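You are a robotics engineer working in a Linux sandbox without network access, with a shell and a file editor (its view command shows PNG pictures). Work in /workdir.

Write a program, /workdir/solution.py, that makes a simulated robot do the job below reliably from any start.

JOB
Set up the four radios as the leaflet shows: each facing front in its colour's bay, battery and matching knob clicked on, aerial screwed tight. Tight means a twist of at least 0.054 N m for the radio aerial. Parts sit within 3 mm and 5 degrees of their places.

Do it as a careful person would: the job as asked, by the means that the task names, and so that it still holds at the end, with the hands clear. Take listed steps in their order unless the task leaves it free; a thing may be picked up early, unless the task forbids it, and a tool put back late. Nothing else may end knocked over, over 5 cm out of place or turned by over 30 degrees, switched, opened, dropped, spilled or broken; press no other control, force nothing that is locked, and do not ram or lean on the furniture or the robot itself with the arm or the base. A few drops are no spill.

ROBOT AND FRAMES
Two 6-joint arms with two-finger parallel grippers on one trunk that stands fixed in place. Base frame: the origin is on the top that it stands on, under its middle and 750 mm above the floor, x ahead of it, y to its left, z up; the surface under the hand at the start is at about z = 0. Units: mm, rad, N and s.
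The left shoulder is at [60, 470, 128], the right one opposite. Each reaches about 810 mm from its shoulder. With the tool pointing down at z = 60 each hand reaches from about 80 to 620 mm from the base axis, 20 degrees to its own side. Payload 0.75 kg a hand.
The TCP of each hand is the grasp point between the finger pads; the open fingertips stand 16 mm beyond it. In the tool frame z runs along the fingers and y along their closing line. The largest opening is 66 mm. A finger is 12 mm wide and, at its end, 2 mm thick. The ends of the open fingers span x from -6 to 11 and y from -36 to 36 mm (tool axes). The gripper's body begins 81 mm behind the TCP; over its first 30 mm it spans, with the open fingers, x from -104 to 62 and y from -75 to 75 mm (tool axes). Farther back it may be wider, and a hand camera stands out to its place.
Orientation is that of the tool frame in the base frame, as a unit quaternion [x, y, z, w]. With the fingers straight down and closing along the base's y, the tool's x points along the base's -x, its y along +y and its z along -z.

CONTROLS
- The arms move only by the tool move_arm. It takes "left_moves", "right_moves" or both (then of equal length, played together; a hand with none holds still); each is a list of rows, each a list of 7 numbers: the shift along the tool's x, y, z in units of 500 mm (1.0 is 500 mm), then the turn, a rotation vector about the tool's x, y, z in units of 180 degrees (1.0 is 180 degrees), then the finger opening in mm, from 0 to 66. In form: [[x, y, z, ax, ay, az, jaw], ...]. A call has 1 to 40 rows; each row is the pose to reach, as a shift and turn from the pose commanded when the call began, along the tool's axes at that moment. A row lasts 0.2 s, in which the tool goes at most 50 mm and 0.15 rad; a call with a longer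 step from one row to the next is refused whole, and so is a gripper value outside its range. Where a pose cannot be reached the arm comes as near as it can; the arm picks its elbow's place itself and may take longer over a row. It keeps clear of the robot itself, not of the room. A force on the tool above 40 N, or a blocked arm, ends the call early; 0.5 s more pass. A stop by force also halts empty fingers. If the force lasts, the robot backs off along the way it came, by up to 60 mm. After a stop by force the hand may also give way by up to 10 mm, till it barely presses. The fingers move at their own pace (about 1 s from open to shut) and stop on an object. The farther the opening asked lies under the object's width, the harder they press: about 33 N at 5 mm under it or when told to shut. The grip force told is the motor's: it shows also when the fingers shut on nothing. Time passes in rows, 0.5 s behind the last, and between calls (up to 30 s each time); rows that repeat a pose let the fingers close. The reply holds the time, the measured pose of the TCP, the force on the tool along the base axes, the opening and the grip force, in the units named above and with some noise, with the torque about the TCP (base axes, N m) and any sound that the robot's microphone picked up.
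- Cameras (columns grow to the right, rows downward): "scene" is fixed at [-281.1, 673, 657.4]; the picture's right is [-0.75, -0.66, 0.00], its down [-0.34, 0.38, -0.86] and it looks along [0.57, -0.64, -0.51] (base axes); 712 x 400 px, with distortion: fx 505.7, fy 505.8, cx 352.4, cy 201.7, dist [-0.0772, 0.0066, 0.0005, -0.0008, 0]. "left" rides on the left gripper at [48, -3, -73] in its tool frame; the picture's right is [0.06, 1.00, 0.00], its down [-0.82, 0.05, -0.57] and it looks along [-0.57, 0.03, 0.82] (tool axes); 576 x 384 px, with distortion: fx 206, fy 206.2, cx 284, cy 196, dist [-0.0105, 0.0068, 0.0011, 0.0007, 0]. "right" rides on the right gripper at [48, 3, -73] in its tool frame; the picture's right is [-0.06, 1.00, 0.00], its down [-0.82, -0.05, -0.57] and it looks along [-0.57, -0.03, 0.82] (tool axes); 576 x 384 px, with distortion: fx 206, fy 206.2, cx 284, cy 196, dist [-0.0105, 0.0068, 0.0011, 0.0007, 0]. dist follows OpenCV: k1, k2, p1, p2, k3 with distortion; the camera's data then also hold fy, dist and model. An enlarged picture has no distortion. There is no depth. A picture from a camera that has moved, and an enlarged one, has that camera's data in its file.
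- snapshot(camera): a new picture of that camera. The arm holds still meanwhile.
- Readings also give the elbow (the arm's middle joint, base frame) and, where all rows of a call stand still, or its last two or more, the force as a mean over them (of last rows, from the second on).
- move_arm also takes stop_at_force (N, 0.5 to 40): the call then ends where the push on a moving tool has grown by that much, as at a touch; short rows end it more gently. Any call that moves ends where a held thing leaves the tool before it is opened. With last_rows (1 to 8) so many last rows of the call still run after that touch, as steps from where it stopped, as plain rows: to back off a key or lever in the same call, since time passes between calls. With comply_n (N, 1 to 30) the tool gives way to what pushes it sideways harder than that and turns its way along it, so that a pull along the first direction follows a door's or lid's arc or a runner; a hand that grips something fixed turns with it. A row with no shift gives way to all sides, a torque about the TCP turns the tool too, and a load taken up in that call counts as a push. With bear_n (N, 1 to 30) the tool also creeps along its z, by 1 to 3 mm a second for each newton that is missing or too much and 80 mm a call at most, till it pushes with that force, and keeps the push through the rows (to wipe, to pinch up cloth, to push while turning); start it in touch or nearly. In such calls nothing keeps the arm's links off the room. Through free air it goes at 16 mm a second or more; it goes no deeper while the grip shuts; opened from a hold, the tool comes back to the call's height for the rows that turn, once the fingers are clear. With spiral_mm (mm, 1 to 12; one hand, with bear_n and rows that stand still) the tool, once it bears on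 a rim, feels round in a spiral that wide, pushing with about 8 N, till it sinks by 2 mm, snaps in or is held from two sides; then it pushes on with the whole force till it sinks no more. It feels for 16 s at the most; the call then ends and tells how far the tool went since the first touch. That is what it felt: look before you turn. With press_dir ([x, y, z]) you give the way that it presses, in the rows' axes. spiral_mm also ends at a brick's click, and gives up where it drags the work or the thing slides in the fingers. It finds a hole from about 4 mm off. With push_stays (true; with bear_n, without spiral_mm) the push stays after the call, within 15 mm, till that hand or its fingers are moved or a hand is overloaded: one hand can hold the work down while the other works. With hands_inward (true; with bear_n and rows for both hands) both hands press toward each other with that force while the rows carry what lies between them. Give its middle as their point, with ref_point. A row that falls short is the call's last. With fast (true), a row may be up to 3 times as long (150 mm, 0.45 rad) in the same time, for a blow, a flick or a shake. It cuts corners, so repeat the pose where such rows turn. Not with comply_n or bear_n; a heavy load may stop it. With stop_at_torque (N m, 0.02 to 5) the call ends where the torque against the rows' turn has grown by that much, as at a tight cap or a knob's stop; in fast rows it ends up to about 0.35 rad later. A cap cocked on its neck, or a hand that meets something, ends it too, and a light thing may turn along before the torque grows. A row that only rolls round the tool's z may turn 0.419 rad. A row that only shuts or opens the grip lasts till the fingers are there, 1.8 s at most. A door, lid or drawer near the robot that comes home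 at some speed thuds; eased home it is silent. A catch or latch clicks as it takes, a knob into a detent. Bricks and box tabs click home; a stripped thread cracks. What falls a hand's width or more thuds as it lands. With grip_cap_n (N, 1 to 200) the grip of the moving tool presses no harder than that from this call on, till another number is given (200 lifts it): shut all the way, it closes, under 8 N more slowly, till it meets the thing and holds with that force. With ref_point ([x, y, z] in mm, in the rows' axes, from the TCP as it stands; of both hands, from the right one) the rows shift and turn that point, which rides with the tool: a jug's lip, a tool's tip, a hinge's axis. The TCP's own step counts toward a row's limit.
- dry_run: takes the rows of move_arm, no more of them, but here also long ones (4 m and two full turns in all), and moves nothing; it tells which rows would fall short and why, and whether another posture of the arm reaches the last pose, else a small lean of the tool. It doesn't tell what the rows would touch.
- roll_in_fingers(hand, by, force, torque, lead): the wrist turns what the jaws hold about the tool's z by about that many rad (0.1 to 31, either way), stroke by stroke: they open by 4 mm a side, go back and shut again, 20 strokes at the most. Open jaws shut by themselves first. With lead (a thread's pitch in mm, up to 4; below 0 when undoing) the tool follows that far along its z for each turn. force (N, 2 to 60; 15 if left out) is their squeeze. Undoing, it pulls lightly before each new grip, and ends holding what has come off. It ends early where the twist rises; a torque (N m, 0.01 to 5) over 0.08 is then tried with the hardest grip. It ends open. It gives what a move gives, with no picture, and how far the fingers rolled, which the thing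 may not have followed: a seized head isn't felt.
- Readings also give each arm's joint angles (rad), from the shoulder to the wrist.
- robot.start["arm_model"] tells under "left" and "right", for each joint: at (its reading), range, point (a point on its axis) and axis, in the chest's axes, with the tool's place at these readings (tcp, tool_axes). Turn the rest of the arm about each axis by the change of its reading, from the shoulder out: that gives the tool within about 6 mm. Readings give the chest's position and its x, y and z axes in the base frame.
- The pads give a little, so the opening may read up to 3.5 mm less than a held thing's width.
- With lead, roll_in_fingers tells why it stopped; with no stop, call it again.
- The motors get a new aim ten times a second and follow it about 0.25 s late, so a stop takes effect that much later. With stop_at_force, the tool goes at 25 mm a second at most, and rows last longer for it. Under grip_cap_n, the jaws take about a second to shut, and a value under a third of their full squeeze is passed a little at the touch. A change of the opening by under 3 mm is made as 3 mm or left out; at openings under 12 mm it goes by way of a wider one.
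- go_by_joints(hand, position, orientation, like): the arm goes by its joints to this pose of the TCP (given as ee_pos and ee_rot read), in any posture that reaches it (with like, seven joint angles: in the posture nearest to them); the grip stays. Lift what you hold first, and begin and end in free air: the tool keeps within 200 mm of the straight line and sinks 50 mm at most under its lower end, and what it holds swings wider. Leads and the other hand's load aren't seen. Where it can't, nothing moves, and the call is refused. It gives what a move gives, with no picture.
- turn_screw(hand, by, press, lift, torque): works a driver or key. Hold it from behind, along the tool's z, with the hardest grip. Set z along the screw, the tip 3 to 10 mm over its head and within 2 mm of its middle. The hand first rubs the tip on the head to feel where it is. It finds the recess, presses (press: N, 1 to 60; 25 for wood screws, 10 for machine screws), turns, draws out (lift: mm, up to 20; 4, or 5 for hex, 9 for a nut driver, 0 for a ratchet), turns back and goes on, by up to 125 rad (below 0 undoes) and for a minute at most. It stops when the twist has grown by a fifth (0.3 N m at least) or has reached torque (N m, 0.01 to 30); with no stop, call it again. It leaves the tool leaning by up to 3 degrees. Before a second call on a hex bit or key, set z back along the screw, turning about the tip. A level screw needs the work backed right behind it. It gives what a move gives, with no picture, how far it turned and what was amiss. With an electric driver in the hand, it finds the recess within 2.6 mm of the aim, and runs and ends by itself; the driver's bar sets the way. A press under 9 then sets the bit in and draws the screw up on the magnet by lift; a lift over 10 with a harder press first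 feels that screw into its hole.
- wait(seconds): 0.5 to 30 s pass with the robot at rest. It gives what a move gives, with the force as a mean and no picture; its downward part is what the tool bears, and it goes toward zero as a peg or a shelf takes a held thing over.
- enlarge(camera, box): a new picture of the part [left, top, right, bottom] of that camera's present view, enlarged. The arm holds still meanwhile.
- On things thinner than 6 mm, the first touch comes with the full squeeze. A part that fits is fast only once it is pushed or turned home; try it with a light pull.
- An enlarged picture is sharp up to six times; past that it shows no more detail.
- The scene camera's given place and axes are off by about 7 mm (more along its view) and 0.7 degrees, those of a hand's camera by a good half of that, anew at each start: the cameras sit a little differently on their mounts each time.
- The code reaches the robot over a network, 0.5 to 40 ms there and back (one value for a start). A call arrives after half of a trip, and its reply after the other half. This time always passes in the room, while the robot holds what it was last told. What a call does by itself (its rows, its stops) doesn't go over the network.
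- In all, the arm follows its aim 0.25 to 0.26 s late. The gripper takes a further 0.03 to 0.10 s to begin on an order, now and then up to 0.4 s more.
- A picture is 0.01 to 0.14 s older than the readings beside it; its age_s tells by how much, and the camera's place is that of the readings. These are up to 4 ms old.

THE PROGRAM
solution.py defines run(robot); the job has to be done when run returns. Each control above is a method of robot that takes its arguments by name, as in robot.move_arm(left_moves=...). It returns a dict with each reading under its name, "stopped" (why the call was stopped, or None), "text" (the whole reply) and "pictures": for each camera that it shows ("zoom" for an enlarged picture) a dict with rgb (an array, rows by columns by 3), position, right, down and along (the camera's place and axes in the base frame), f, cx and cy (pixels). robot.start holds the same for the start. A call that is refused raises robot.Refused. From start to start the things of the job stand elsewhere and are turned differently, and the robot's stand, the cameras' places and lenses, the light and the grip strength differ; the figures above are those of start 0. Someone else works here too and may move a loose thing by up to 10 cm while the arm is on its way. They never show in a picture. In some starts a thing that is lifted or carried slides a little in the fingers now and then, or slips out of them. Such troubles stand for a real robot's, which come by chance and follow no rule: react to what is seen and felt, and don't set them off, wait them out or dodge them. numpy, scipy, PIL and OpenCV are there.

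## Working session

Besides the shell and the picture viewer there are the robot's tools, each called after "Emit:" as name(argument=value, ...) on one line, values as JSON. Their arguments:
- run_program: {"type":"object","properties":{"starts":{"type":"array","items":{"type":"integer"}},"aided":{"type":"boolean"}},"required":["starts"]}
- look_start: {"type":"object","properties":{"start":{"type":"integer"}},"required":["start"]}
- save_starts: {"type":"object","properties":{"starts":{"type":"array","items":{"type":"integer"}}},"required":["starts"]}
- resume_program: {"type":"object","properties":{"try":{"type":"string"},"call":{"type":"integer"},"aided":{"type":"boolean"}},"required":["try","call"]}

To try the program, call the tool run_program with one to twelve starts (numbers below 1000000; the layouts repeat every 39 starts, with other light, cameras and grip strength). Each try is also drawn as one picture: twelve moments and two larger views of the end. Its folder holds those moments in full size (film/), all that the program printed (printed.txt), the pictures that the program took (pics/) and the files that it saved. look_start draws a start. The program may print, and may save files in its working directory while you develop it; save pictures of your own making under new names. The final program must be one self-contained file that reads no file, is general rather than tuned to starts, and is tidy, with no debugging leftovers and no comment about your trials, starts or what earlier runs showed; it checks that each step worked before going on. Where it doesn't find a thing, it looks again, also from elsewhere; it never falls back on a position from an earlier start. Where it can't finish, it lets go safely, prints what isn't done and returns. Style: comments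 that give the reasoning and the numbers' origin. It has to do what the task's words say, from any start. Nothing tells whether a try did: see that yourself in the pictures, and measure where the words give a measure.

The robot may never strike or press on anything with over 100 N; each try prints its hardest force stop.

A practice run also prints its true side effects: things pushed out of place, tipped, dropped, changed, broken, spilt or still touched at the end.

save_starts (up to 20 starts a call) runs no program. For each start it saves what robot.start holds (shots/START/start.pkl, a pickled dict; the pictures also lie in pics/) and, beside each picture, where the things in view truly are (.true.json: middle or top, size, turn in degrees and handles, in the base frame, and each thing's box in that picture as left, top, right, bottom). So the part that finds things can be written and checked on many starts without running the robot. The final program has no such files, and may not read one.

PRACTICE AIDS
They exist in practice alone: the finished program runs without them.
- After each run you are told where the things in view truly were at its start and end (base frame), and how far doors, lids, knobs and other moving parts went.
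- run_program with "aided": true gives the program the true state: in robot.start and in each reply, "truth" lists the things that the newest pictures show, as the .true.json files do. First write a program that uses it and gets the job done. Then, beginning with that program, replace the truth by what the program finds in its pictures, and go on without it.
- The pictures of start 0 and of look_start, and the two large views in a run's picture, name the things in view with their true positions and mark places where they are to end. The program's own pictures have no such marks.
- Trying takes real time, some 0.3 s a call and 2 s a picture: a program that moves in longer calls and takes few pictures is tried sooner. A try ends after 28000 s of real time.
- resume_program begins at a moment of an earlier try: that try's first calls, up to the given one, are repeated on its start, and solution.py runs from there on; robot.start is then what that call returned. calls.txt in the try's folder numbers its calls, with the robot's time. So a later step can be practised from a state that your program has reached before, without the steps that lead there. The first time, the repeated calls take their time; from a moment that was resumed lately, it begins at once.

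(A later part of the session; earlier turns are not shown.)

```bash
cd /workdir; cat src/c_shapes.py src/d_vision.py
```

```text
# ---------------------------------------------------------------- the parts' shapes

class Shape:
    """A part in its own frame (origin under its middle, front toward -y): solids, which hide things
    and must not be hit, and short pieces of edge, which are looked for in pictures."""

    def __init__(self, tint=None, is_round=False, spacing=2.5):
        self.tint, self.is_round, self.spacing = tint, is_round, spacing
        self.boxes, self.rods = [], []
        self.edges = np.zeros((0, 14))      # centre, direction, the two faces' normals, rounding, side

    def add_edge(self, centres, direction, normal1, normal2, rounding, side=0):
        count = len(centres)
        columns = [np.broadcast_to(v, (count, 3)) for v in (centres, direction, normal1, normal2)]
        columns += [np.broadcast_to(v, count) for v in (rounding, side)]
        self.edges = np.r_[self.edges, np.column_stack(columns)]

    def steps(self, start, end):
        return np.linspace(start, end, max(3, int(np.linalg.norm(np.subtract(end, start)) / self.spacing)))

    def box(self, low, high, rounding, open_end=0):
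        """open_end -1 or 1: the bottom or top runs into another solid and shows no edge."""
        low, high = np.array(low, float), np.array(high, float)
        self.boxes.append((low, high, rounding))
        middle, half = (low + high) / 2, (high - low) / 2 - rounding
        for a, b, c in ((X, Y, Z), (Y, Z, X), (Z, X, Y)):
            for n1, n2 in itertools.product((b, -b), (c, -c)):
                if open_end == 0 or (n1 + n2)[2] != open_end:
                    corner, along = middle + (n1 + n2) * half, a * (half - 1)
                    self.add_edge(self.steps(corner - along, corner + along), a, n1, n2, rounding)
        return self

    def rod(self, x, y, heights, radii, rounding, rims):
        """An upright, slightly tapered cylinder; rims tells which of bottom (-1) and top (1) show."""
        self.rods.append((np.array([x, y]), heights, radii, rounding))
        angles = np.linspace(0, 2 * math.pi, int(5 * max(radii)), endpoint=False)
        out = np.c_[np.cos(angles), np.sin(angles), 0 * angles]
        for end, z, radius in zip((-1, 1), heights, radii):
            if end in rims:
                self.add_edge((x, y, z - end * rounding) + out * (radius - rounding), np.cross(Z, out),
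                              out, end * Z, rounding)
        axis = self.steps((x, y, heights[0] + rounding + 0.5), (x, y, heights[1] - rounding - 0.5))
        for side in (-1, 1):
            self.add_edge(axis, Z, 0 * Z, 0 * Z, np.interp(axis[:, 2], heights, radii), side)
        return self

    def mark(self, left, right, front, back, z):
        """A rectangle on a top face: a label, or the rim of a hole."""
        corners = np.array([(left, front, z), (right, front, z), (right, back, z), (left, back, z)], float)
        for a, b in zip(corners, np.roll(corners, -1, 0)):
            along = unit(b - a)
            self.add_edge(self.steps(a + along, b - along), along, Z, Z, 0.0)
        return self

    def outline(self, eye):
        """The edges as seen from eye: points, directions, outward normals, and which are silhouette.
        A rounded edge shows where the line of sight grazes it, or along its middle between two lit faces."""
        centre, along, n1, n2 = (self.edges[:, k:k + 3] for k in (0, 3, 6, 9))
        radius, side = self.edges[:, 12], self.edges[:, 13]
        sight = eye - centre
        sight -= along * np.sum(sight * along, 1)[:, None]
        lit1, lit2 = np.sum(sight * n1, 1) > radius, np.sum(sight * n2, 1) > radius
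        aside = np.cross(along, unit(sight))
        aside *= np.where(side != 0, side, np.sign(np.sum(aside * (n1 + n2), 1)))[:, None]
        near = np.minimum(radius / np.maximum(np.linalg.norm(sight, axis=1), 1e-6), 1)[:, None]
        silhouette = ~(lit1 & lit2)
        out = np.where(silhouette[:, None], near * unit(sight) + np.sqrt(1 - near ** 2) * aside, unit(n1 + n2))
        seen = lit1 | lit2 | ((side != 0) & (near[:, 0] < 0.8))
        return (centre + radius[:, None] * out)[seen], along[seen], out[seen], silhouette[seen]

    def hides(self, points, eye, margin=0.0):
        """Which lines from points to eye pass through the solids, grown by margin."""
        way = eye - points
        way = np.where(np.abs(way) < 1e-9, 1e-9, way)
        first, hidden = 0.3 / np.linalg.norm(way, axis=1), np.zeros(len(points), bool)
        for low, high, rounding in self.boxes:
            inset = 0.6 + 0.3 * rounding - margin
            a, b = (low + inset - points) / way, (high - inset - points) / way
            hidden |= np.maximum(np.minimum(a, b).max(1), first) < np.minimum(np.maximum(a, b).min(1), 1)
        for centre, heights, radii, rounding in self.rods:
            inset = 0.6 + 0.3 * rounding - margin
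            off, flat = points[:, :2] - centre, np.sum(way[:, :2] ** 2, 1)
            middle = -np.sum(off * way[:, :2], 1) / flat
            half = np.sqrt(np.maximum(middle ** 2 - (np.sum(off ** 2, 1) - (min(radii) - inset) ** 2) / flat, 0))
            a, b = ((z - points[:, 2]) / way[:, 2] for z in (heights[0] + inset, heights[1] - inset))
            enter = np.maximum.reduce([middle - half, np.minimum(a, b), first])
            hidden |= enter < np.minimum(np.minimum(middle + half, np.maximum(a, b)), 1)
        return hidden

    def distance(self, points):
        """From each point to the nearest solid."""
        gaps = [np.maximum(low - points, points - high) for low, high, _ in self.boxes]
        gaps += [np.c_[np.linalg.norm(points[:, :2] - centre, axis=1) - max(radii),
                       np.maximum(heights[0] - points[:, 2], points[:, 2] - heights[1])]
                 for centre, heights, radii, _ in self.rods]
        return np.min([np.linalg.norm(np.maximum(g, 0), axis=1) + np.minimum(g.max(1), 0) for g in gaps], 0)

    @property
    def height(self):
        return max([high[2] for _, high, _ in self.boxes] + [rod[1][1] for rod in self.rods])


# All sizes were measured by fitting these shapes to enlarged pictures of the parts.
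COLOURS = ('red', 'yellow', 'green', 'blue')    # the labels, from left to right as on the leaflet
BAY_X = (-117.0, -39.0, 39.0, 117.0)
BAY_Y, BAY_FLOOR, CHARGER_TOP, LABEL_Y = 14.0, 12.0, 34.0, -31.0
BOARD_TOP = 9.0
TOWER_TOP, TOWER_Y, SLEEVE_TOP = 98.0, -9.0, 42.0
STUD, SHAFT = (-12.8, TOWER_Y), (13.2, TOWER_Y)     # for the aerial and the knob
STUD_TOP, SHAFT_TOP = 104.5, 106.5

CHARGER = Shape(spacing=4.0).box((-160, -50, 0), (160, 50, CHARGER_TOP), 0.0, open_end=-1)
for x_bay in BAY_X:
    CHARGER.mark(x_bay - 26, x_bay + 26, LABEL_Y - 11, LABEL_Y + 11, CHARGER_TOP + 0.2)

RADIO = (Shape().box((-28, -20, 0), (28, 20, SLEEVE_TOP), 0.7)
         .box((-24, -19.8, SLEEVE_TOP - 4), (24, 1.7, TOWER_TOP), 2.0, open_end=-1)
         .rod(*STUD, (TOWER_TOP, STUD_TOP), (3, 3), 0.6, rims=(1,))
         .rod(*SHAFT, (TOWER_TOP, SHAFT_TOP), (3, 3), 0.6, rims=(1,)))
BATTERY = (Shape('grey').box((-26, -8.5, 35.5), (26, 8.5, 92), 1.8)
           .box((-24, -8.5, 0), (24, 5, 38.5), 1.0, open_end=1))
KNOB = Shape(is_round=True, spacing=1.5).rod(0, 0, (0, 17), (8.5, 8.0), 0.8, rims=(-1, 1))
AERIAL = (Shape('black', is_round=True, spacing=1.5).rod(0, 0, (0, 30), (7, 7), 0.5, rims=(-1,))
          .rod(0, 0, (36, 62), (5.4, 4.8), 1.9, rims=(1,)))
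BOARD = Shape().box((-120, -110, 0), (120, 110, BOARD_TOP), 1.5)
# On a board, each battery's holder lies so from an aerial's ring; the battery's contacts face the rings.
RING_X, RING_Y, HOLDER_HEIGHT = (-89.0, 31.0), -72.0, 13.5
HOLDERS = (('aerial', AERIAL, (0.0, 0.0)), ('battery', BATTERY, (29.0, 74.0)))


class Part:
    """A thing in the room. While it is held, in_hand is its pose in the tool frame."""

    def __init__(self, name, shape, colour=None, T=None):
        self.name, self.shape, self.colour, self.T = name, shape, colour, T
        self.tint = colour or shape.tint
        self.in_hand = None
        self.buried = 0.0       # so much of its foot is hidden in a holder
        self.home = None        # once it is fitted: the part that carries it

    def __str__(self):
        return f'{self.colour} {self.name}' if self.colour else self.name


# ---------------------------------------------------------------- pictures

def finger_corners(width):
    """One finger's corners in the tool frame, at its tip and well back, on the side of +y."""
    y = width / 2
    return np.array([(-2.4, y, 16), (7.6, y, 16), (-2.4, y + 2, 16), (7.6, y + 2, 16),
                     (-16, y, -65), (28, y, -65), (-16, y + 32, -65), (30, y + 32, -65)])


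class View:
    """A hand camera's picture, with the joint readings at which it was taken."""

    def __init__(self, arm, picture):
        self.arm, self.width = arm, arm.width
        self.q = arm.chain.solve(camera_pose(picture) @ inverse(arm.mount), arm.q)
        self.focal = np.array([picture['f'], picture.get('fy', picture['f'])])
        self.centre = np.array([picture['cx'], picture['cy']])
        self.dist = picture.get('dist')
        image = cv2.GaussianBlur(picture['rgb'].astype(np.float32), (0, 0), 0.7)
        self.size = np.array(image.shape[1::-1])
        if arm.white is None:
            arm.white = self.table_colour(image)
        self.image = image / arm.white      # the table reads 1 in each channel, whatever the light
        self.tints = {}
        self.update()

    @staticmethod
    def table_colour(image):
        """In an overview, the table is the brighter of the nearly colourless things above the fingers."""
        pixels = image[:len(image) // 3].reshape(-1, 3)
        pixels = pixels[pixels.min(1) >= min(0.78, np.quantile(pixels.min(1) / (pixels.max(1) + 1), 0.8))
                        * (pixels.max(1) + 1)]
        light = pixels.sum(1)
        return np.median(pixels[light >= 0.8 * np.quantile(light, 0.9)], 0).astype(np.float32)

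    def update(self):
        """Takes over the arm's present calibration."""
        self.tool = self.arm.tool_at(self.q)
        self.T = self.tool @ self.arm.eye()
        mask = np.zeros(self.image.shape[:2], np.uint8)
        for side in (-1, 1):
            corners = apply(inverse(self.arm.eye()), finger_corners(self.width) * (1, side, 1))
            cv2.fillConvexPoly(mask, cv2.convexHull(self.project(corners).astype(np.int32)), 1)
        self.fingers = cv2.dilate(mask, np.ones((3 + 2 * int(self.focal[0] / 150),) * 2, np.uint8))

    def project(self, points):
        """From the camera frame to pixels."""
        xy = points[..., :2] / np.maximum(points[..., 2:], 1.0)
        if self.dist is not None:
            k1, k2, p1, p2 = self.dist[:4]
            r2 = np.minimum(np.sum(xy * xy, -1, keepdims=True), 4.0)
            xy = xy * (1 + k1 * r2 + k2 * r2 * r2 + 2 * (xy @ (p2, p1))[..., None]) + r2 * (p2, p1)
        return self.centre + self.focal * xy

    def pixels(self, points):
        return self.project(apply(inverse(self.T), points))

    def on_level(self, pixel, z):
        """Where the line of sight through a pixel meets that height (the slight distortion left out)."""
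        ray = self.T[:3, :3] @ np.r_[(pixel - self.centre) / self.focal, 1]
        return self.T[:3, 3] + ray * (z - self.T[2, 3]) / min(ray[2], -0.01)

    def shows(self, pixels, in_front=False):
        """Which pixels lie in the picture and clear of the fingers, or are known to be in front of them."""
        inside = np.all((pixels > 3) & (pixels < self.size - 4), -1)
        u, v = np.moveaxis(np.clip(pixels, 0, self.size - 1).astype(int), -1, 0)
        return inside & ((self.fingers[v, u] == 0) | in_front)

    @staticmethod
    def sample(image, pixels):
        pixels = np.ascontiguousarray(pixels, np.float32)
        return cv2.remap(image, pixels, None, cv2.INTER_LINEAR, borderMode=cv2.BORDER_REPLICATE)

    def tint(self, name):
        """How well each pixel fits a colour, from 0 to 1. Yellow needs a high saturation to part it
        from the boards' wood, whose hue is near."""
        if name not in self.tints:
            hue, saturation, value = cv2.split(cv2.cvtColor(self.image, cv2.COLOR_RGB2HSV))
            if name == 'black':
                fit = (0.42 - value) / 0.12
            elif name == 'grey':
                fit = np.minimum((0.26 - saturation) / 0.1, (value - 0.3) / 0.1)
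            else:
                middle, spread, least = {'red': (2, 18, 0.35), 'yellow': (50, 14, 0.58), 'green': (135, 45, 0.25),
                                         'blue': (222, 30, 0.33), 'wood': (33, 14, 0.18)}[name]
                off = np.abs((hue - middle + 180) % 360 - 180)
                fit = np.minimum.reduce([(spread - off) / 5, (saturation - least) / 0.1, (value - 0.15) / 0.08])
            self.tints[name] = np.clip(fit, 0, 1).astype(np.float32)
        return self.tints[name]

    def outline(self, part, T, others):
        """The edges of part, standing at T, that this picture should show, in the part's frame."""
        eye = apply(inverse(T), self.T[:3, 3])
        points, along, out, silhouette = part.shape.outline(eye)
        world = apply(T, points)
        # Nothing between the fingers is hidden by them, but black does not show against them.
        between = (np.abs(apply(inverse(self.tool), world)[:, 1]) < self.width / 2 + 2) & (part.tint != 'black')
        keep = self.shows(self.pixels(world), between) & (points[:, 2] >= part.buried - 0.5)
        keep[keep] = ~part.shape.hides(points[keep], eye)
        for other in others:
            if other is not part and keep.any():
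                back = inverse(other.T if other.in_hand is None else self.tool @ other.in_hand)
                keep[keep] = ~other.shape.hides(apply(back, world[keep]), apply(back, self.T[:3, 3]), 0.5)
        return points[keep], along[keep], out[keep], silhouette[keep]

    def edges_near(self, pixels, normals, reach):
        """For each pixel the offset along its normal to the likeliest edge, and that edge's contrast."""
        offsets = np.arange(-reach - 1.5, reach + 1.51, 0.5)
        lines = pixels[:, None] + offsets[:, None] * normals[:, None]
        sideways = normals[:, None, ::-1] * (1, -1)
        profile = sum(self.sample(self.image, lines + k * sideways) for k in (-1.5, 0, 1.5)) / 3
        slope = np.linalg.norm(profile[:, 2:] - profile[:, :-2], axis=2)
        before, peak, after = slope[:, :-2], slope[:, 1:-1], slope[:, 2:]
        offsets = offsets[2:-2]
        merit = np.where((peak >= before) & (peak > after), np.sqrt(peak) * np.exp(-0.5 * (offsets / reach) ** 2), 0)
        best = np.arange(len(merit)), merit.argmax(1)
        between = (before[best] - after[best]) / np.minimum(before[best] - 2 * peak[best] + after[best], -1e-9)
        return offsets[best[1]] + np.clip(between, -1, 1) / 4, np.where(merit[best] > 0, peak[best], 0)


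def normals_in_picture(view, to_camera, points, along):
    pixels = view.project(apply(to_camera, points))
    tangents = unit(view.project(apply(to_camera, points + 0.2 * along)) - pixels)
    return pixels, tangents[:, ::-1] * (-1, 1)


def spread(across, up, tilt, yaw):
    """Uncertainty of a part's pose, in mm and degrees."""
    return np.array([across, across, up, tilt * DEG, tilt * DEG, yaw * DEG])


class Sighting:
    """A part's pose fitted to the edges in one picture, starting from a guess that is good to within
    the first of reaches (mm). The fit is held toward `expected` by the uncertainty `doubt`."""

    def __init__(self, view, part, guess, doubt, others=(), reaches=(2.0, 1.2, 0.8, 0.5, 0.5), expected=None):
        self.view, self.part, self.T = view, part, guess
        self.support, self.count = 0.0, 0
        expected = guess if expected is None else expected
        for reach in reaches:
            points, along, _, silhouette = view.outline(part, self.T, others)
            if len(points) < 12:
                self.support = 0.0
                return
            to_camera = inverse(view.T) @ self.T
            pixels, normals = normals_in_picture(view, to_camera, points, along)
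            scale = view.focal[0] / np.median(apply(to_camera, points)[:, 2])       # pixels per mm
            offsets, contrast = view.edges_near(pixels, normals, max(2.0, reach * scale))
            slopes = np.stack([np.sum((view.project(apply(to_camera, points + 0.01 * axis)) - pixels) * normals, 1)
                               for axis in (X, Y, Z)], 1) / 0.01
            J = np.c_[slopes, np.cross(points, slopes)]
            # An edge is good to a fraction of a pixel plus what the shapes lack; one that is faint,
            # or a crease in a rounded surface, counts for less.
            noise = (0.7 + 0.3 * scale) * np.where(silhouette | (part.shape is CHARGER), 1.0, 2.0)
            trust = np.clip((contrast - 0.015) / 0.04, 0, 1) / noise ** 2
            off, step = to_twist(inverse(expected) @ self.T), np.zeros(6)
            for _ in range(4):
                weights = trust / (1 + ((offsets - J @ step) / max(0.6, reach * scale / 2.5)) ** 2)
                H = J.T @ (J * weights[:, None])
                step = np.linalg.solve(H + np.diag(doubt ** -2.0), J.T @ (weights * offsets) - off / doubt ** 2)
            self.T = self.T @ from_twist(step)
            rest = offsets - J @ step
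            self.support = np.mean((np.abs(rest) < max(0.9, 0.45 * scale)) & (contrast > 0.025))
        self.count = len(points)
        self.in_camera = inverse(view.T) @ self.T
        # What this picture alone says of the pose, as six equations, none trusted beyond 0.2 mm or 0.1 degrees.
        floor = spread(0.2, 0.2, 0.1, 0.1)
        u, s, v = np.linalg.svd(J * floor * np.sqrt(weights)[:, None], full_matrices=False)
        self.rows = (s / np.hypot(1, s))[:, None] * v / floor
        self.rest = u.T @ (rest * np.sqrt(weights)) / np.hypot(1, s)

    def misfit(self, in_camera):
        return self.rows @ to_twist(inverse(self.in_camera) @ in_camera) - self.rest


def lattice(radius, step, first=X, second=Y):
    line = np.arange(-radius, radius + 0.01, step)
    return np.array([a * first + b * second for a in line for b in line])


def scan(views, part, T, slides, others=()):
    """Slides the part's outline over a lattice of shifts. Gives the best score and pose; the score is
    near 1 if the outline lies on edges, with the part's colour inside and not outside."""
    step = np.linalg.norm(slides[1] - slides[0])
    total, weight = np.zeros(len(slides)), 1e-6
    for view in views:
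        points, along, out, silhouette = view.outline(part, T, others)
        eye = apply(inverse(T), view.T[:3, 3])
        silhouette &= ~part.shape.hides(eye + 3 * (points + 2 * out - eye), eye)    # not against itself
        pick = np.linspace(0, len(points) - 1, min(len(points), 110)).astype(int)
        if silhouette[pick].sum() < 6:
            continue
        points, along, out, silhouette = points[pick], along[pick], out[pick], silhouette[pick]
        to_camera = inverse(view.T) @ T
        pixels, normals = normals_in_picture(view, to_camera, points, along)
        normals *= np.sign(np.sum(normals * (view.project(apply(to_camera, points + out)) - pixels), 1))[:, None]
        gap = max(1.5, step * view.focal[0] / np.median(apply(to_camera, points)[:, 2]))
        slid = view.pixels(apply(T, points) + slides[:, None])
        inner, outer = slid - gap * normals, slid + gap * normals
        contrast = np.linalg.norm(view.sample(view.image, inner) - view.sample(view.image, outer), axis=2)
        tint = view.tint(part.tint)
        border = (view.sample(tint, inner) * (1 - 0.7 * view.sample(tint, outer)))[:, silhouette]
        share = min(1.0, len(points) / (40 if part.shape.is_round else 70))
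        total += share * (0.4 * np.minimum(contrast / 0.2, 1).mean(1) + 0.6 * border.mean(1))
        weight += share
    best = total.argmax()
    return total[best] / max(weight, 0.6), shift(*slides[best]) @ T


def likely_spots(views, part, area, level, count):
    """Up to count places in area (x0, x1, y0, y1) where all views show the part's colour along an
    upright line and something else around it."""
    xs, ys = np.arange(area[0], area[1], 3.0), np.arange(area[2], area[3], 3.0)
    grid = np.stack(np.meshgrid(xs, ys, [level], indexing='ij'), -1)[:, :, 0]
    height, radius = part.shape.height, 16 if part.shape.is_round else 42
    core = [f * height * Z for f in (0.45, 0.65, 0.85)]
    ring = [turn(Z * a) @ (radius, 0, 0.65 * height) for a in np.arange(6) * math.pi / 3]
    means = []
    for probes in (core, ring):
        total, seen = 0.0, 0.0
        for view, probe in itertools.product(views, probes):
            pixels = view.pixels(grid + probe)
            shown = view.shows(pixels)
            total, seen = total + shown * view.sample(view.tint(part.tint), pixels), seen + shown
        means.append(total / (seen + 0.3))
    merit = cv2.GaussianBlur(means[0] - 0.8 * means[1], (0, 0), radius / 16)
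    spots = []
    while len(spots) < count and merit.max() > 0.2:
        spots.append(grid[np.unravel_index(merit.argmax(), merit.shape)])
        merit[np.linalg.norm(grid - spots[-1], axis=2) < 0.7 * radius] = 0
    return spots


def search(views, part, spots, others=(), yaws=range(0, 360, 15)):
    """The best standing pose of the part near each spot, with its score, best first."""
    found = []
    for spot in spots:
        if part.shape.is_round:
            _, T = scan(views, part, shift(*spot), lattice(9, 1.5), others)
            found.append(scan(views, part, T, lattice(2, 1), others))
            continue
        rough = [scan(views, part, upright(*spot, yaw * DEG), lattice(15, 3), others) for yaw in yaws]
        rough.sort(key=lambda hit: -hit[0])
        found.append(max((scan(views, part, T @ upright(0, 0, 0, yaw * DEG), lattice(3, 1), others)
                          for _, T in rough[:4] for yaw in (-8, -4, 0, 4, 8)), key=lambda hit: hit[0]))
    return sorted(found, key=lambda hit: -hit[0])


def charger_from_labels(view):
    """The charger's pose as this view sees it, from two or more of its labels; None without them.
    Good to some millimetres even before the arm is calibrated."""
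    blobs = []
    for colour, x in zip(COLOURS, BAY_X):
        mask = (view.tint(colour) > 0.5).astype(np.uint8)
        for contour in cv2.findContours(mask, cv2.RETR_EXTERNAL, cv2.CHAIN_APPROX_NONE)[0]:
            if len(contour) < 30 or not view.shows(contour[:, 0]).all():
                continue
            flat = np.array([view.on_level(p, CHARGER_TOP)[:2] for p in contour[::2, 0]], np.float32)
            middle, sides, _ = cv2.minAreaRect(flat)
            if 40 < max(sides) < 66 and 15 < min(sides) < 30 and cv2.contourArea(flat) > 0.75 * np.prod(sides):
                blobs.append((x, np.array(middle)))
    best = []
    for (x1, p1), (x2, p2) in itertools.combinations(blobs, 2):
        if x1 != x2 and abs(np.linalg.norm((p2 - p1) / (x2 - x1)) - 1) < 0.2:
            row = [(x, p) for x, p in blobs if np.linalg.norm(p1 + (x - x1) * (p2 - p1) / (x2 - x1) - p) < 14]
            if len(row) > len(best):
                best = row
    if not best:
        return None
    (x1, p1), (x2, p2) = best[0], best[-1]
    guess = upright(*p1, 0, math.atan2(*(p2 - p1)[::-1])) @ shift(-x1, -LABEL_Y)
    labels = np.array([(x, LABEL_Y, CHARGER_TOP) for x, _ in best])
    pixels = view.pixels([(*p, CHARGER_TOP) for _, p in best])
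    loose = spread(30, 10, 2, 10) if not view.arm.cal[:6].any() else spread(30, 3, 0.6, 10)

    def misfit(v):
        return np.r_[(view.pixels(apply(guess @ from_twist(v * loose), labels)) - pixels).ravel() / 0.5, v]

    return guess @ from_twist(least_squares(misfit, np.zeros(6)).x * loose)


def calibrate_mount(arm, views):
    """Finds how the camera sits on the hand from three edges of each finger: the tip, the far inner
    edge and the near outer edge."""
    lines = []
    for view in views:
        y = view.width / 2
        ends = [((-1.6, y, 16), (6.8, y, 16)), ((-2.7, y, 14), (-7.2, y, -14)), ((8.1, y + 2.4, 14), (15.1, y + 11.3, -14))]
        points = np.concatenate([np.linspace(a, b, 14) for a, b in ends])
        along = np.repeat([unit(np.subtract(b, a)) for a, b in ends], 14, 0)
        lines.append((np.r_[points, points * (1, -1, 1)], np.r_[along, along * (1, -1, 1)]))

    def contrast(move):
        total = 0.0
        for view, (points, along) in zip(views, lines):
            pixels, normals = normals_in_picture(view, inverse(arm.mount @ shift(*move)), points, along)
            inner, outer = (view.sample(view.tint('black'), pixels[None] + k * normals) for k in (-5, 5))
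            total += np.abs(inner - outer).sum()
        return total

    mount = np.zeros(6)
    for radius, step in ((12, 2.0), (2, 0.7)):
        line = np.arange(-radius, radius + 0.01, step)
        mount[:3] = max((mount[:3] + move for move in itertools.product(line, repeat=3)), key=contrast)
    for reach in (8, 5, 3, 3):
        targets = []
        for view, (points, along) in zip(views, lines):
            pixels, normals = normals_in_picture(view, inverse(arm.mount @ from_twist(mount)), points, along)
            offsets, strength = view.edges_near(pixels, normals, reach)
            targets.append((pixels + offsets[:, None] * normals, normals * (strength > 0.03)[:, None]))

        def misfit(v):
            back = inverse(arm.mount @ from_twist(v))
            return np.concatenate([np.sum((view.project(apply(back, points)) - pixels) * normals, 1)
                                   for view, (points, _), (pixels, normals) in zip(views, lines, targets)]
                                  + [v / Arm.SPREAD[12:18]])

        mount = least_squares(misfit, mount, loss='soft_l1', x_scale=Arm.SPREAD[12:18]).x
    arm.cal[12:18] = mount
    arm.mount_misfit = misfit
    return np.median(np.abs(misfit(mount)))


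def calibrate(arm, sightings, movable):
    """Fits the arm's calibration, and the places of the movable parts, to all its sightings."""
    count = len(arm.cal)
    views = {s.view for s in sightings}
    scales = np.r_[Arm.SPREAD, np.tile([30, 30, 10 * DEG], len(movable))]

    def places(v):
        moved = {part: part.T @ upright(x, y, 0, yaw) for part, (x, y, yaw) in zip(movable, v[count:].reshape(-1, 3))}
        return {s.part: moved.get(s.part, s.part.T) for s in sightings}

    def misfit(scaled):
        v = scaled * scales
        cameras = {view: inverse(arm.tool_at(view.q, v[:count]) @ arm.eye(v[:count])) for view in views}
        at = places(v)
        errors = [s.misfit(cameras[s.view] @ at[s.part]) for s in sightings]
        # A sighting that is far off, as of a part that was moved since, loses its say.
        errors = [e * (1 + e @ e / 20) ** -0.4 for e in errors]
        fingers = arm.mount_misfit(v[12:18])
        return np.concatenate(errors + [0.5 * fingers / (1 + fingers ** 2) ** 0.25, scaled])

    start = np.r_[arm.cal, np.zeros(3 * len(movable))] / scales
    v = least_squares(misfit, start, max_nfev=15, ftol=1e-3, diff_step=1e-5).x * scales
    arm.cal = v[:count]
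    for part, T in places(v).items():
        part.T = T
    for view in views:
        view.update()
```

```bash
cd /workdir; cat src/e_job.py
```

```text
# ---------------------------------------------------------------- the job

class Fit:
    """How a kind of part is held and where it belongs on the part that carries it."""

    def __init__(self, centre, off_axis, closing, width, opening, seat, entry, sunk):
        self.centre = np.array(centre, float)   # where the TCP goes, in the part's frame
        self.off_axis = off_axis                # that point's place along the tool's x
        self.closing = closing                  # tool yaws that put the pads on its faces; None if round
        self.width, self.opening = width, opening
        self.seat = seat
        self.entry = entry                      # height over the seat at which it first meets its carrier
        self.sunk = sunk                        # and below which it stands by itself and may be let go

    def grasp(self, yaw):
        return hand_down(self.centre, yaw) @ shift(x=-self.off_axis)

    def fills(self, opening):
        """Is this what shut fingers read on the part? The pads give by up to 3.5 mm."""
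        return self.width - 5 < opening < self.width + 2


FITS = {
    # By the tower's front and back, clear of the button on its side.
    'radio': Fit((0, TOWER_Y, 88), PAD_X, (0, math.pi), 21.5, 36, None, CHARGER_TOP - BAY_FLOOR, 3),
    # By its narrow sides, which stay free when it is home.
    'battery': Fit((0, 0, 88), PAD_X, (math.pi / 2, -math.pi / 2), 52, 63, shift(0, 12.0, 6.0), 36, 20),
    # The fingertips end 3.5 mm over its foot.
    'knob': Fit((0, 0, 19.5), PAD_X, None, 16.5, 28, shift(*SHAFT, TOWER_TOP), SHAFT_TOP - TOWER_TOP, 4.5),
    # Near the wrist's axis, for rolling, and with the fingertips higher than the knob beside it.
    'aerial': Fit((0, 0, 36), 1.0, None, 14, 26, shift(*STUD, TOWER_TOP), STUD_TOP - TOWER_TOP, 4.8),
}


# N m: well over the 0.054 asked for, and under the 0.14 at which the fingers slip on the aerial.
TIGHTEN = 0.08
SLACK = 12.0            # beyond STRETCH, a lean of up to 3 degrees still reaches
THREAD = 6 * math.pi    # the aerial seats after three turns


def hand_points(opening):
    """Points on the fingers, the gripper's body and the camera, in the tool frame."""
    corners = finger_corners(opening)
    finger = np.concatenate([corners[:4] + f * (corners[4:] - corners[:4]) for f in np.linspace(0, 1, 9)])
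    body = [(x, y, -81) for x in np.linspace(-104, 62, 12) for y in np.linspace(-75, 75, 11)]
    camera = [(x, y, -58) for x in (35, 50, 65) for y in (-22, 0, 22)]
    return np.r_[finger, finger * (1, -1, 1), body, camera]


class Job:
    def __init__(self, robot):
        self.robot = robot
        self.arms = [Arm(robot, 'right'), Arm(robot, 'left')]
        self.charger = Part('charger', CHARGER)
        self.parts = []         # everything whose place is known
        self.active = None      # the one arm that may be away from its resting place

    # ---- looking

    def snapshot(self, arm):
        return View(arm, self.robot.snapshot(camera=arm.side)['pictures'][arm.side])

    def enlarge(self, arm, box):
        return View(arm, self.robot.enlarge(camera=arm.side, box=[int(v) for v in box])['pictures']['zoom'])

    def zoom(self, arm, points, margin):
        """An enlarged picture that takes in these points and margin mm around them."""
        lens = self.robot.start['pictures'][arm.side]
        size = np.array(lens['rgb'].shape[1::-1])
        seen = apply(inverse(arm.tool @ arm.eye()), points)
        depth = np.maximum(seen[:, 2:], 20)
        pixels = (lens['cx'], lens['cy']) + lens['f'] * seen[:, :2] / depth
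        low, high = (pixels - lens['f'] * margin / depth).min(0), (pixels + lens['f'] * margin / depth).max(0)
        half = size / 2 * np.clip(np.max((high - low) / size), 1 / 6, 1)
        middle = np.clip((low + high) / 2, half, size - half)
        return self.enlarge(arm, np.r_[middle - half, middle + half])

    def view_pose(self, arm, target, distance, yaw, pitch=0.0, roll=0.0):
        """Tool pose that puts target into the band of the picture above the fingers."""
        R = hand_down(target, yaw)[:3, :3] @ turn((roll, pitch, 0))
        sight = turn(-6 * DEG * Y) @ Z
        return pose(R, target - R @ (arm.mount[:3, 3] + distance * sight))

    def look_from(self, arm, T):
        self.travel(arm, T)
        return self.snapshot(arm)

    def check_standing(self, arm, part):
        """Measures a part from where the hand is now. False if it is not about where it was."""
        view = self.zoom(arm, apply(part.T, part.shape.edges[:, :3]), 12)
        yaws = (0,) if part.shape.is_round else (0, -5, 5, -10, 10)
        score, T = max((scan([view], part, part.T @ upright(0, 0, 0, yaw * DEG), lattice(9, 1), self.parts)
                        for yaw in yaws), key=lambda hit: hit[0])
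        sighting = Sighting(view, part, T, spread(3, 1.2, 0.3, 4), self.parts)
        if score < 0.45 or sighting.support < 0.6:
            return False
        part.T = sighting.T
        return True

    def check_charger(self, arm, x):
        """Measures the charger around the place x on its long axis."""
        view = self.snapshot(arm)
        sighting = Sighting(view, self.charger, self.charger.T, spread(3, 1.2, 0.3, 1), self.parts, (4, 3, 2, 1, 1))
        if sighting.support < 0.55:
            return False
        view = self.zoom(arm, apply(sighting.T, [(x + dx, y, CHARGER_TOP) for dx in (-60, 60) for y in (-50, 50)]), 5)
        close = Sighting(view, self.charger, sighting.T, spread(1, 0.7, 0.2, 0.3), self.parts, (1.5, 1, 0.7, 0.7))
        self.charger.T = close.T if close.support > 0.55 else sighting.T
        return True

    def check_held(self, arm):
        """Measures how the part sits in the fingers. It can only have slid or swung between the pads."""
        part = arm.held
        if arm.width < FITS[part.name].width - 6:
            raise self.dropped(arm)
        # One picture tells the distance of a small round part only to 2 mm, so its height is mostly kept.
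        doubt = spread(2, 0.3, 0.7, 3) if part.shape.is_round else spread(2, 2, 3, 3)
        for _ in range(3):
            view = self.zoom(arm, apply(arm.tool @ part.in_hand, part.shape.edges[:, :3]), 6)
            best = kept = Sighting(view, part, view.tool @ part.in_hand, doubt, self.parts)
            if kept.support < 0.75:
                swings = (0,) if part.name == 'knob' else (0, -7, 7, -14, 14)
                guesses = [view.tool @ pose(turn(swing * DEG * Y), (0, 0, slide)) @ part.in_hand
                           for swing in swings for slide in range(-6, 28, 3)]
                other = max((Sighting(view, part, T, doubt, self.parts) for T in guesses), key=lambda s: s.support)
                best = other if other.support > kept.support + 0.1 else kept
            part.in_hand = inverse(view.tool) @ best.T
            if best is kept:
                break
        if best.support < 0.4:
            raise Trouble(f'the {part} cannot be made out in the fingers')

    def dropped(self, arm):
        part = arm.held
        self.hand_off(arm)
        return Lost(part)

    # ---- survey

    def survey_charger(self, arm):
        """Finds the charger and calibrates the arm on it. Gives the sightings."""
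        sightings = []

        def sight(view):
            guess = charger_from_labels(view)
            if guess is None and len(sightings) >= 3:
                guess = self.charger.T
            if guess is not None:
                sighting = Sighting(view, self.charger, guess, spread(10, 10, 4, 4), reaches=(5, 4, 3, 2, 1, 1))
                if sighting.support > 0.6:
                    sightings.append(sighting)
                    if self.charger.T is None:
                        self.charger.T = upright(*sighting.T[:2, 3], 0, yaw_of(sighting.T))
                        self.parts.append(self.charger)
                    calibrate(arm, sightings, [self.charger] if arm is self.arms[0] else [])

        for x, y, yaw in ((255, 150, 180), (170, 150, 180), (340, 150, 180), (250, 60, 90), (250, 60, -90)):
            view = self.look_from(arm, self.view_pose(arm, (x, arm.sign * y, CHARGER_TOP), 340, yaw * DEG))
            if arm.mount_misfit is None:
                fingers = []
                for opening in (24, 66):
                    arm.grip(opening)
                    fingers.append(self.enlarge(arm, (200, 100, 380, 220)))
                calibrate_mount(arm, fingers)
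                view.update()
            sight(view)
            if sightings:
                break
        else:
            raise Trouble('the charger was not found')
        # Views along it, from both sides, across it and leaning, so that every joint takes several angles.
        for along, distance, yaw, pitch, roll in ((40, 250, 0, 0, 0), (20, 270, 0, -18, 0), (20, 260, 0, 12, -15),
                                                  (80, 240, 90, 0, 0), (60, 240, 180, 0, 0), (30, 270, 180, 10, 15)):
            middle, axis = apply(self.charger.T, (0, -8, CHARGER_TOP)), self.charger.T[:3, 0]
            target = middle + along * axis * np.sign(axis @ (arm.chain.shoulder - middle))
            yaw = yaw_of(self.charger.T) + (90 + yaw) * DEG
            sight(self.look_from(arm, self.view_pose(arm, target, distance, yaw, pitch * DEG, roll * DEG)))
        if len(sightings) < 4:
            raise Trouble(f'the {arm.side} arm could not be calibrated')
        return sightings

    def is_free(self, part, T):
        """Could the part stand at T without being inside another?"""
        axis = apply(T, np.outer(np.linspace(4, part.shape.height, 6), Z))
        return all(other.shape.distance(apply(inverse(other.T), axis)).min() > 4
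                   for other in self.parts if other is not part and other.in_hand is None and other.name != 'board')

    def level_at(self, point):
        """The height of the board or the table under a point."""
        boards = [part for part in self.parts if part.name == 'board']
        on_board = any(BOARD.distance(apply(inverse(board.T), [(*point[:2], 4)]))[0] < 0 for board in boards)
        return BOARD_TOP if on_board else 0.0

    def places_of(self, views, part, area, level=None):
        """Free places where the part may stand in these views, with their scores, best first."""
        spots = likely_spots(views, part, area, BOARD_TOP, 8)
        spots = [np.r_[spot[:2], self.level_at(spot) if level is None else level] for spot in spots]
        spots = [spot for spot in spots if self.is_free(part, shift(*spot))][:5 if part.shape.is_round else 3]
        return [hit for hit in search(views, part, spots, self.parts) if self.is_free(part, hit[1])]

    def find_board(self, views, area):
        """A board's pose from the two aerials in its rings; the wood tells on which side of them it lies."""
        aerial = Part('aerial', AERIAL)
        aerial.buried = HOLDER_HEIGHT
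        boards = []
        for (score1, T1), (score2, T2) in itertools.permutations(self.places_of(views, aerial, area, BOARD_TOP), 2):
            a, b = T1[:2, 3], T2[:2, 3]
            if abs(np.linalg.norm(b - a) - np.ptp(RING_X)) < 6:
                T = upright(*(a + b) / 2, 0, math.atan2(*(b - a)[::-1])) @ shift(-np.mean(RING_X), -RING_Y)
                seen = [(view, view.pixels(apply(T, lattice(100, 10) + BOARD_TOP * Z))) for view in views]
                wood = np.concatenate([view.sample(view.tint('wood'), pixels[None])[0][view.shows(pixels)]
                                       for view, pixels in seen] + [[0]])
                boards.append((min(score1, score2, wood.mean()), T))
        score, T = max(boards, key=lambda board: board[0], default=(0, None))
        return T if score > 0.4 else None

    def survey_board(self, arm, sightings):
        """Finds the board on this arm's side and the parts on it, and calibrates the arm on them as well."""
        area = (120, 440, *sorted((arm.sign * 110, arm.sign * 520)))
        views, found, board = [], [], Part('board', BOARD)

        def add(part, hits):
            if hits and hits[0][0] > 0.55:
                part.T = hits[0][1]
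                found.append(part)
                self.parts.append(part)

        for stations in (((215, 310, 180), (340, 310, 180), (290, 240, 90), (290, 380, 90)),
                         ((180, 220, 150), (380, 220, 210), (180, 400, 210), (380, 400, 150))):
            views += [self.look_from(arm, self.view_pose(arm, (x, arm.sign * y, 40), 310, arm.sign * yaw * DEG))
                      for x, y, yaw in stations]
            if board.T is None:
                board.T = self.find_board(views, area)
            if board.T is not None:
                if board not in self.parts:
                    self.parts.append(board)
                for x, (name, shape, offset) in itertools.product(RING_X, HOLDERS):
                    part = Part(name, shape, T=board.T @ shift(x + offset[0], RING_Y + offset[1], BOARD_TOP))
                    part.buried = HOLDER_HEIGHT
                    if self.is_free(part, part.T):
                        add(part, search(views, part, [part.T[:3, 3]], self.parts, [yaw_of(part.T) / DEG]))
            for part in self.missing():
                if part.colour:
                    add(part, self.places_of(views, part, area, BOARD_TOP))
            for reaches in ((4, 3, 2, 1.5), (2, 1.5, 1)):
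                more = [Sighting(view, part, part.T, spread(3, 2, 0.7, 3), self.parts, reaches)
                        for view in views for part in found]
                movable = found + ([self.charger] if arm is self.arms[0] else [])
                calibrate(arm, sightings + [s for s in more if s.support > 0.6], movable)
            if len(found) >= 8:
                break

    def missing(self):
        """Those of the sixteen parts whose place is not known."""
        parts = []
        for name, shape in (('radio', RADIO), ('battery', BATTERY), ('knob', KNOB), ('aerial', AERIAL)):
            known = [part.colour for part in self.parts if part.name == name]
            if shape.tint is None:
                parts += [Part(name, shape, colour) for colour in COLOURS if colour not in known]
            else:
                parts += [Part(name, shape) for _ in COLOURS[len(known):]]
        return parts

    def find_again(self, part):
        """Looks for a part that is not where it was: first around that place, then all over the table."""
        for x, y in [part.T[:2, 3], (260, 0), (280, 300), (280, -300)]:
            arm = self.arms[int(y > 0)]
            views = [self.look_from(arm, self.view_pose(arm, (x + dx, y + dy, 30), 310, yaw * DEG))
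                     for dx, dy, yaw in ((-60, 0, 180), (60, 0, 180), (0, -60, 90), (0, 60, -90))]
            hits = self.places_of(views, part, (x - 160, x + 160, y - 160, y + 160))
            if hits and hits[0][0] > 0.58:
                part.T = hits[0][1]
                return
        raise Trouble(f'the {part} was not found again')

    # ---- moving about

    def safe_height(self):
        tops = [part.T[2, 3] + part.shape.height for part in self.parts if part.in_hand is None]
        return max(tops + [BOARD_TOP + RADIO.height]) + 22     # the tool may sag by 10 mm on the way

    def raised(self, arm, T):
        return shift(z=max(0.0, self.safe_height() - apply(T, arm.tip())[2])) @ T

    def move(self, arm, T, pace=35.0):
        if not arm.move(T, pace):
            if arm.held is not None and 'left the tool' in arm.reply['text']:
                raise self.dropped(arm)
            raise Trouble(f'the {arm.side} arm was stopped on its way')

    def rise(self, arm):
        above = self.raised(arm, arm.tool)
        if above[2, 3] - arm.tool[2, 3] > 10:
            self.move(arm, above, 20)

    def rest(self, arm):
        self.rise(arm)
        self.move(arm, hand_down((280, arm.sign * 430, 290), math.pi))

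    def travel(self, arm, T):
        """Up, across over everything, and down to T. The other arm is sent out of the way first."""
        if self.active not in (None, arm):
            self.rest(self.active)
        self.active = arm
        self.rise(arm)
        above = self.raised(arm, T)
        self.move(arm, above)
        if above[2, 3] - T[2, 3] > 1:
            self.move(arm, T, 20)

    def clearance(self, T, opening, ignore):
        """The least gap between the hand at T, or on its way down there, and the things around."""
        points = apply(T, hand_points(opening))
        points = np.concatenate([points + z * Z for z in (0, 25, 50)])
        gaps = [part.shape.distance(apply(inverse(part.T), points)).min()
                for part in self.parts if part is not ignore and part.name != 'board']
        return min(gaps + [np.linalg.norm(points[:, :2], axis=1).min() - 60])      # the robot's own mast

    def grasps(self, part, T, goal=None, slack=0.0):
        """The ways to hold the part at T and, without letting go, at goal: (merit, arm, tool pose in the
        part's frame). Room for the fingers counts most, then a bent arm and an unwound wrist."""
        fit, ways = FITS[part.name], []
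        for arm, yaw in itertools.product(self.arms, fit.closing or np.arange(0, 360, 15) * DEG):
            grasp = fit.grasp(yaw)
            tools = [T @ grasp] + ([] if goal is None else [shift(z=5) @ goal @ grasp])
            far = max(arm.stretch(tool) for tool in tools)
            # A round part may arrive at any yaw.
            rolls = [abs(arm.roll_at(tool)) for tool in tools[:1 if part.shape.is_round else 2]]
            if far < STRETCH + slack and max(rolls) < ROLL_LIMIT:
                merit = min(self.clearance(tools[0], fit.opening, part), 12) - 0.5 * rolls[0] - far / 100
                # A battery's pocket shows only to a camera behind the radio.
                ways.append((merit + 2 * (part.name == 'battery' and yaw > 0), arm, grasp))
        return sorted(ways, key=lambda way: -way[0])

    # ---- taking and putting

    def seat_of(self, part, carrier):
        if part.name == 'radio':
            return carrier.T @ shift(BAY_X[COLOURS.index(part.colour)], BAY_Y, BAY_FLOOR)
        return carrier.T @ FITS[part.name].seat

    def pick(self, arm, part, grasp):
        """Takes the part a little way up. False if it slid in the fingers and was set back."""
        fit = FITS[part.name]
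        over = part.shape.height - (fit.centre[2] - FINGERTIP)      # lifts the fingertips to its top
        arm.jaw = 66.0
        self.travel(arm, shift(z=over + 22) @ part.T @ grasp)
        if not self.check_standing(arm, part):
            raise Lost(part)
        arm.grip(fit.opening)
        place = self.levelled(part.T)
        T = place @ grasp
        self.move(arm, shift(z=over + 8) @ T, 10)
        arm.nudge(arm.leaned(shift(z=over + 4) @ T))
        self.move(arm, shift(z=9) @ T, 10)
        arm.glide(T)
        arm.grip(0)
        if not fit.fills(arm.width):
            arm.grip(fit.opening)
            raise Lost(part)
        arm.held, part.in_hand = part, inverse(arm.tool) @ part.T
        depth = arm.tip()[2]
        self.move(arm, shift(z=HOLDER_HEIGHT + 8) @ arm.tool, 6)
        self.check_held(arm)
        if arm.tip()[2] > depth + 6:    # too little of it is left between the pads
            self.set_down(arm, place, yaw_of(arm.tool))
            return False
        part.buried = 0.0
        return True

    @staticmethod
    def levelled(T):
        return upright(*T[:3, 3], yaw_of(T))

    @staticmethod
    def hand_off(arm):
        """From now on the held part counts as standing where it is."""
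        part = arm.held
        part.T, part.in_hand, arm.held = arm.tool @ part.in_hand, None, None

    def withdraw(self, arm, part, top):
        arm.grip(FITS[part.name].opening)
        self.move(arm, shift(z=top + 22 - apply(arm.tool, arm.tip())[2]) @ arm.tool, 10)
        arm.grip(66)

    def holding_at(self, arm, T, yaw=None):
        """The tool pose that puts the held part at T. A round part is turned to give the tool that yaw."""
        tool = T @ inverse(arm.held.in_hand)
        if yaw is not None:
            tool = T @ upright(0, 0, 0, yaw - yaw_of(tool)) @ inverse(arm.held.in_hand)
        return tool

    def set_down(self, arm, T, yaw):
        part = arm.held
        arm.glide(shift(z=-3) @ self.holding_at(arm, T, yaw), touch=5)
        arm.press(2, 0.8)
        self.hand_off(arm)
        self.withdraw(arm, part, part.T[2, 3] + part.shape.height)
        part.T = upright(*part.T[:2, 3], T[2, 3], yaw_of(part.T))

    def put_aside(self, arm, T):
        part, yaw = arm.held, None
        if part.shape.is_round:
            yaw = yaw_of(T @ next(grasp for _, other, grasp in self.grasps(part, T, slack=SLACK) if other is arm))
        self.travel(arm, shift(z=22) @ self.holding_at(arm, T, yaw))
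        self.check_held(arm)
        self.set_down(arm, T, yaw)

    def check_carrier(self, arm, part, carrier):
        """Measures the place where the part belongs."""
        if carrier is self.charger:
            seen = self.check_charger(arm, BAY_X[COLOURS.index(part.colour)])
        else:
            seen = self.check_standing(arm, carrier)
        if not seen:
            raise Trouble(f'the {carrier} is not where it was')
        self.settle(carrier)

    def settle(self, carrier):
        """What is fitted to a part goes where that part goes."""
        for part in self.parts:
            if part.home is carrier:
                part.T = self.seat_of(part, carrier)
                self.settle(part)

    def front_yaw(self, arm, carrier, tool_pose):
        """A tool yaw with the camera before the radio, as near to square as the wrist allows."""
        yaws = [yaw_of(carrier.T) + angle * DEG for angle in (-90, -110, -70, -130, -50)]
        return next(yaw for yaw in yaws if abs(arm.roll_at(tool_pose(yaw))) < ROLL_LIMIT)

    def insert(self, arm, part, carrier):
        """Sets the held part into or onto its carrier, so far that it stands by itself."""
        fit, yaw = FITS[part.name], None
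        if part.shape.is_round:
            yaw = self.front_yaw(arm, carrier, lambda yaw: self.holding_at(arm, self.seat_of(part, carrier), yaw))

        def over(height, back=0.0):
            return shift(z=height) @ self.holding_at(arm, self.seat_of(part, carrier) @ shift(y=back), yaw)

        def measure():
            self.check_held(arm)
            self.check_carrier(arm, part, carrier)

        def offset():
            x, y, z = apply(inverse(self.seat_of(part, carrier)) @ arm.tool, arm.tip())
            return math.hypot(x, y), z

        if part.name == 'battery':
            # It passes the tower with only 2 mm to spare, so it comes down a little behind its place.
            self.travel(arm, over(TOWER_TOP + 6, 6))
            measure()
            self.move(arm, over(fit.entry + 20, 4), 12)
        else:
            self.travel(arm, over(fit.entry + 20))
        measure()
        entered = False
        for spiral in (2, 2, 3, 3, 4, 4):
            if not entered:
                arm.glide(over(fit.entry + 9))
                measure()
                arm.glide(over(fit.entry - 5), touch=5)
            # The arm meets the hole about every other time; from the rim it has to feel for it.
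            if entered or offset()[1] > fit.entry - 2.2:
                arm.press(6, 0.6, spiral_mm=spiral)
            if offset()[1] > fit.sunk - 1:
                arm.press(6)
            measure()
            aside, height = offset()
            entered = aside < 6 and height < fit.entry - 1.7
            if entered and height < fit.sunk:
                return
            if not entered:
                self.move(arm, shift(z=fit.entry + 17 - height) @ arm.tool, 8)
        raise Trouble(f'the {part} did not go into the {carrier}')

    def click_home(self, arm, part):
        """Presses a battery or knob home with the closed fingertips, in which a held one would slide.
        Both snap in at 10 to 14 N."""
        top = apply(part.T, part.shape.height * Z)

        def on_top(yaw):
            return hand_down(top + FINGERTIP * Z, yaw) @ shift(x=-PAD_X)

        T = on_top(self.front_yaw(arm, part.home, on_top))
        self.travel(arm, shift(z=FITS[part.name].sunk + 12) @ T)
        arm.grip(0)
        arm.glide(shift(z=-1) @ T, touch=5)
        arm.push(T, 28)
        self.move(arm, shift(z=25) @ arm.tool, 10)
        arm.grip(66)
        if not arm.clicked:
            raise Trouble(f'the {part} did not click on the {part.home}')

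    def screw(self, arm, part):
        """Stroke by stroke, until the twist stops the wrist and a fresh grip gets no farther."""
        turned, stopped = 0.0, False
        for _ in range(12):
            angle = arm.roll(ROLL_LIMIT - arm.q[5], 0.3 if turned < THREAD / 2 else 0.15, stop_at_torque=TIGHTEN)
            turned += angle
            if stopped and arm.reply['stopped'] and angle < 0.5:
                break
            stopped = bool(arm.reply['stopped'])
            arm.grip(22)        # 4 mm a side: the fingertips pass between the aerial and the knob
            if arm.q[5] > ROLL_LIMIT - 1:
                arm.roll(-ROLL_LIMIT - arm.q[5])
            arm.nudge(hand_down(apply(part.T, FITS['aerial'].centre + Z), yaw_of(arm.tool)))
            arm.grip(0)
            if not FITS['aerial'].fills(arm.width):
                raise Trouble(f'the aerial of the {part.home} cannot be gripped again')
        else:
            raise Trouble(f'the aerial of the {part.home} does not get tight')
        if turned < THREAD - math.pi:
            raise Trouble(f'the aerial of the {part.home} jams in its thread')

    def fit_on(self, arm, part, carrier):
        arm.clicked = False
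        self.insert(arm, part, carrier)
        if part.name in ('battery', 'knob'):
            # A battery let go half way would lean and jam. The pads hold to about 20 N.
            arm.push(self.holding_at(arm, self.seat_of(part, carrier), yaw_of(arm.tool) if part.shape.is_round else None), 20)
        top = apply(arm.tool @ part.in_hand, part.shape.height * Z)[2]
        self.hand_off(arm)
        part.home = carrier
        self.settle(carrier)
        if part.name == 'aerial':
            self.screw(arm, part)
        self.withdraw(arm, part, top)
        if part.name in ('battery', 'knob'):
            if not arm.clicked:
                self.click_home(arm, part)
        elif not self.check_standing(arm, part):
            raise Trouble(f'the {part} is not in its place')

    def free_spots(self, part):
        """Places on the table with room around the part, those best for both arms first."""
        spots = []
        for x, y in itertools.product(range(130, 401, 15), range(-165, 166, 15)):
            room = min(other.shape.distance(apply(inverse(other.T), [(x, y, 5)]))[0]
                       for other in self.parts if other is not part) - (12 if part.shape.is_round else 35)
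            far = max(arm.stretch(shift(x, y) @ FITS[part.name].grasp(0)) for arm in self.arms)
            if room > 8:
                spots.append((min(room, 60) - 0.3 * max(0, far - 540), x, y))
        return [(x, y) for _, x, y in sorted(spots, reverse=True)]

    def plan(self, part, seat):
        """Arm, grasp and goal for the part's next move: its seat if one arm can carry it there, else a
        place on the table from which one can."""
        for slack in (0.0, SLACK):
            ways = self.grasps(part, part.T, seat, slack)
            if ways:
                return *ways[0][1:], seat
            for x, y in self.free_spots(part)[:40]:
                best = None
                for yaw in (0,) if part.shape.is_round else range(0, 360, 45):
                    spot = upright(x, y, 0, yaw * DEG)
                    there, on = self.grasps(part, part.T, spot, slack - 5), self.grasps(part, spot, seat, slack - 5)
                    if there and on and on[0][0] > -3 and (best is None or there[0][0] + on[0][0] > best[0]):
                        best = there[0][0] + on[0][0], *there[0][1:], spot
                if best:
                    return best[1:]
        raise Trouble(f'the {part} is out of reach')

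    def effort(self, part, carrier):
        """How far the nearer arm has to stretch to bring the part to that carrier."""
        tools = [T @ FITS[part.name].grasp(0) for T in (part.T, self.seat_of(part, carrier))]
        far = min(max(arm.stretch(tool) for tool in tools) for arm in self.arms)
        return far ** 2 * (1 if far < STRETCH - 2 else 4)

    def install(self, part, carrier):
        for _ in range(8):
            seat = self.seat_of(part, carrier)
            arm, grasp, goal = self.plan(part, seat)
            try:
                if not self.pick(arm, part, grasp):
                    continue
                if goal is seat:
                    return self.fit_on(arm, part, carrier)
                self.put_aside(arm, goal)
            except Lost as lost:
                self.find_again(lost.part)
        raise Trouble(f'the {part} could not be fitted')

    def run(self):
        for arm in self.arms:
            self.rest(arm)
        for arm in self.arms:
            self.survey_board(arm, self.survey_charger(arm))
        radios = [part for part in self.parts if part.name == 'radio']
        for name in FITS:
            parts = [part for part in self.parts if part.name == name]
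            if name == 'radio':
                pairs = [(part, self.charger) for part in parts]
            elif name == 'knob':
                pairs = [(part, radio) for part in parts for radio in radios if radio.colour == part.colour]
            else:
                pairs = min((list(zip(parts, order)) for order in itertools.permutations(radios)),
                            key=lambda pairs: sum(self.effort(*pair) for pair in pairs))
            for part, carrier in pairs:
                self.install(part, carrier)
        self.rest(self.active)


def run(robot):
    Job(robot).run()
```

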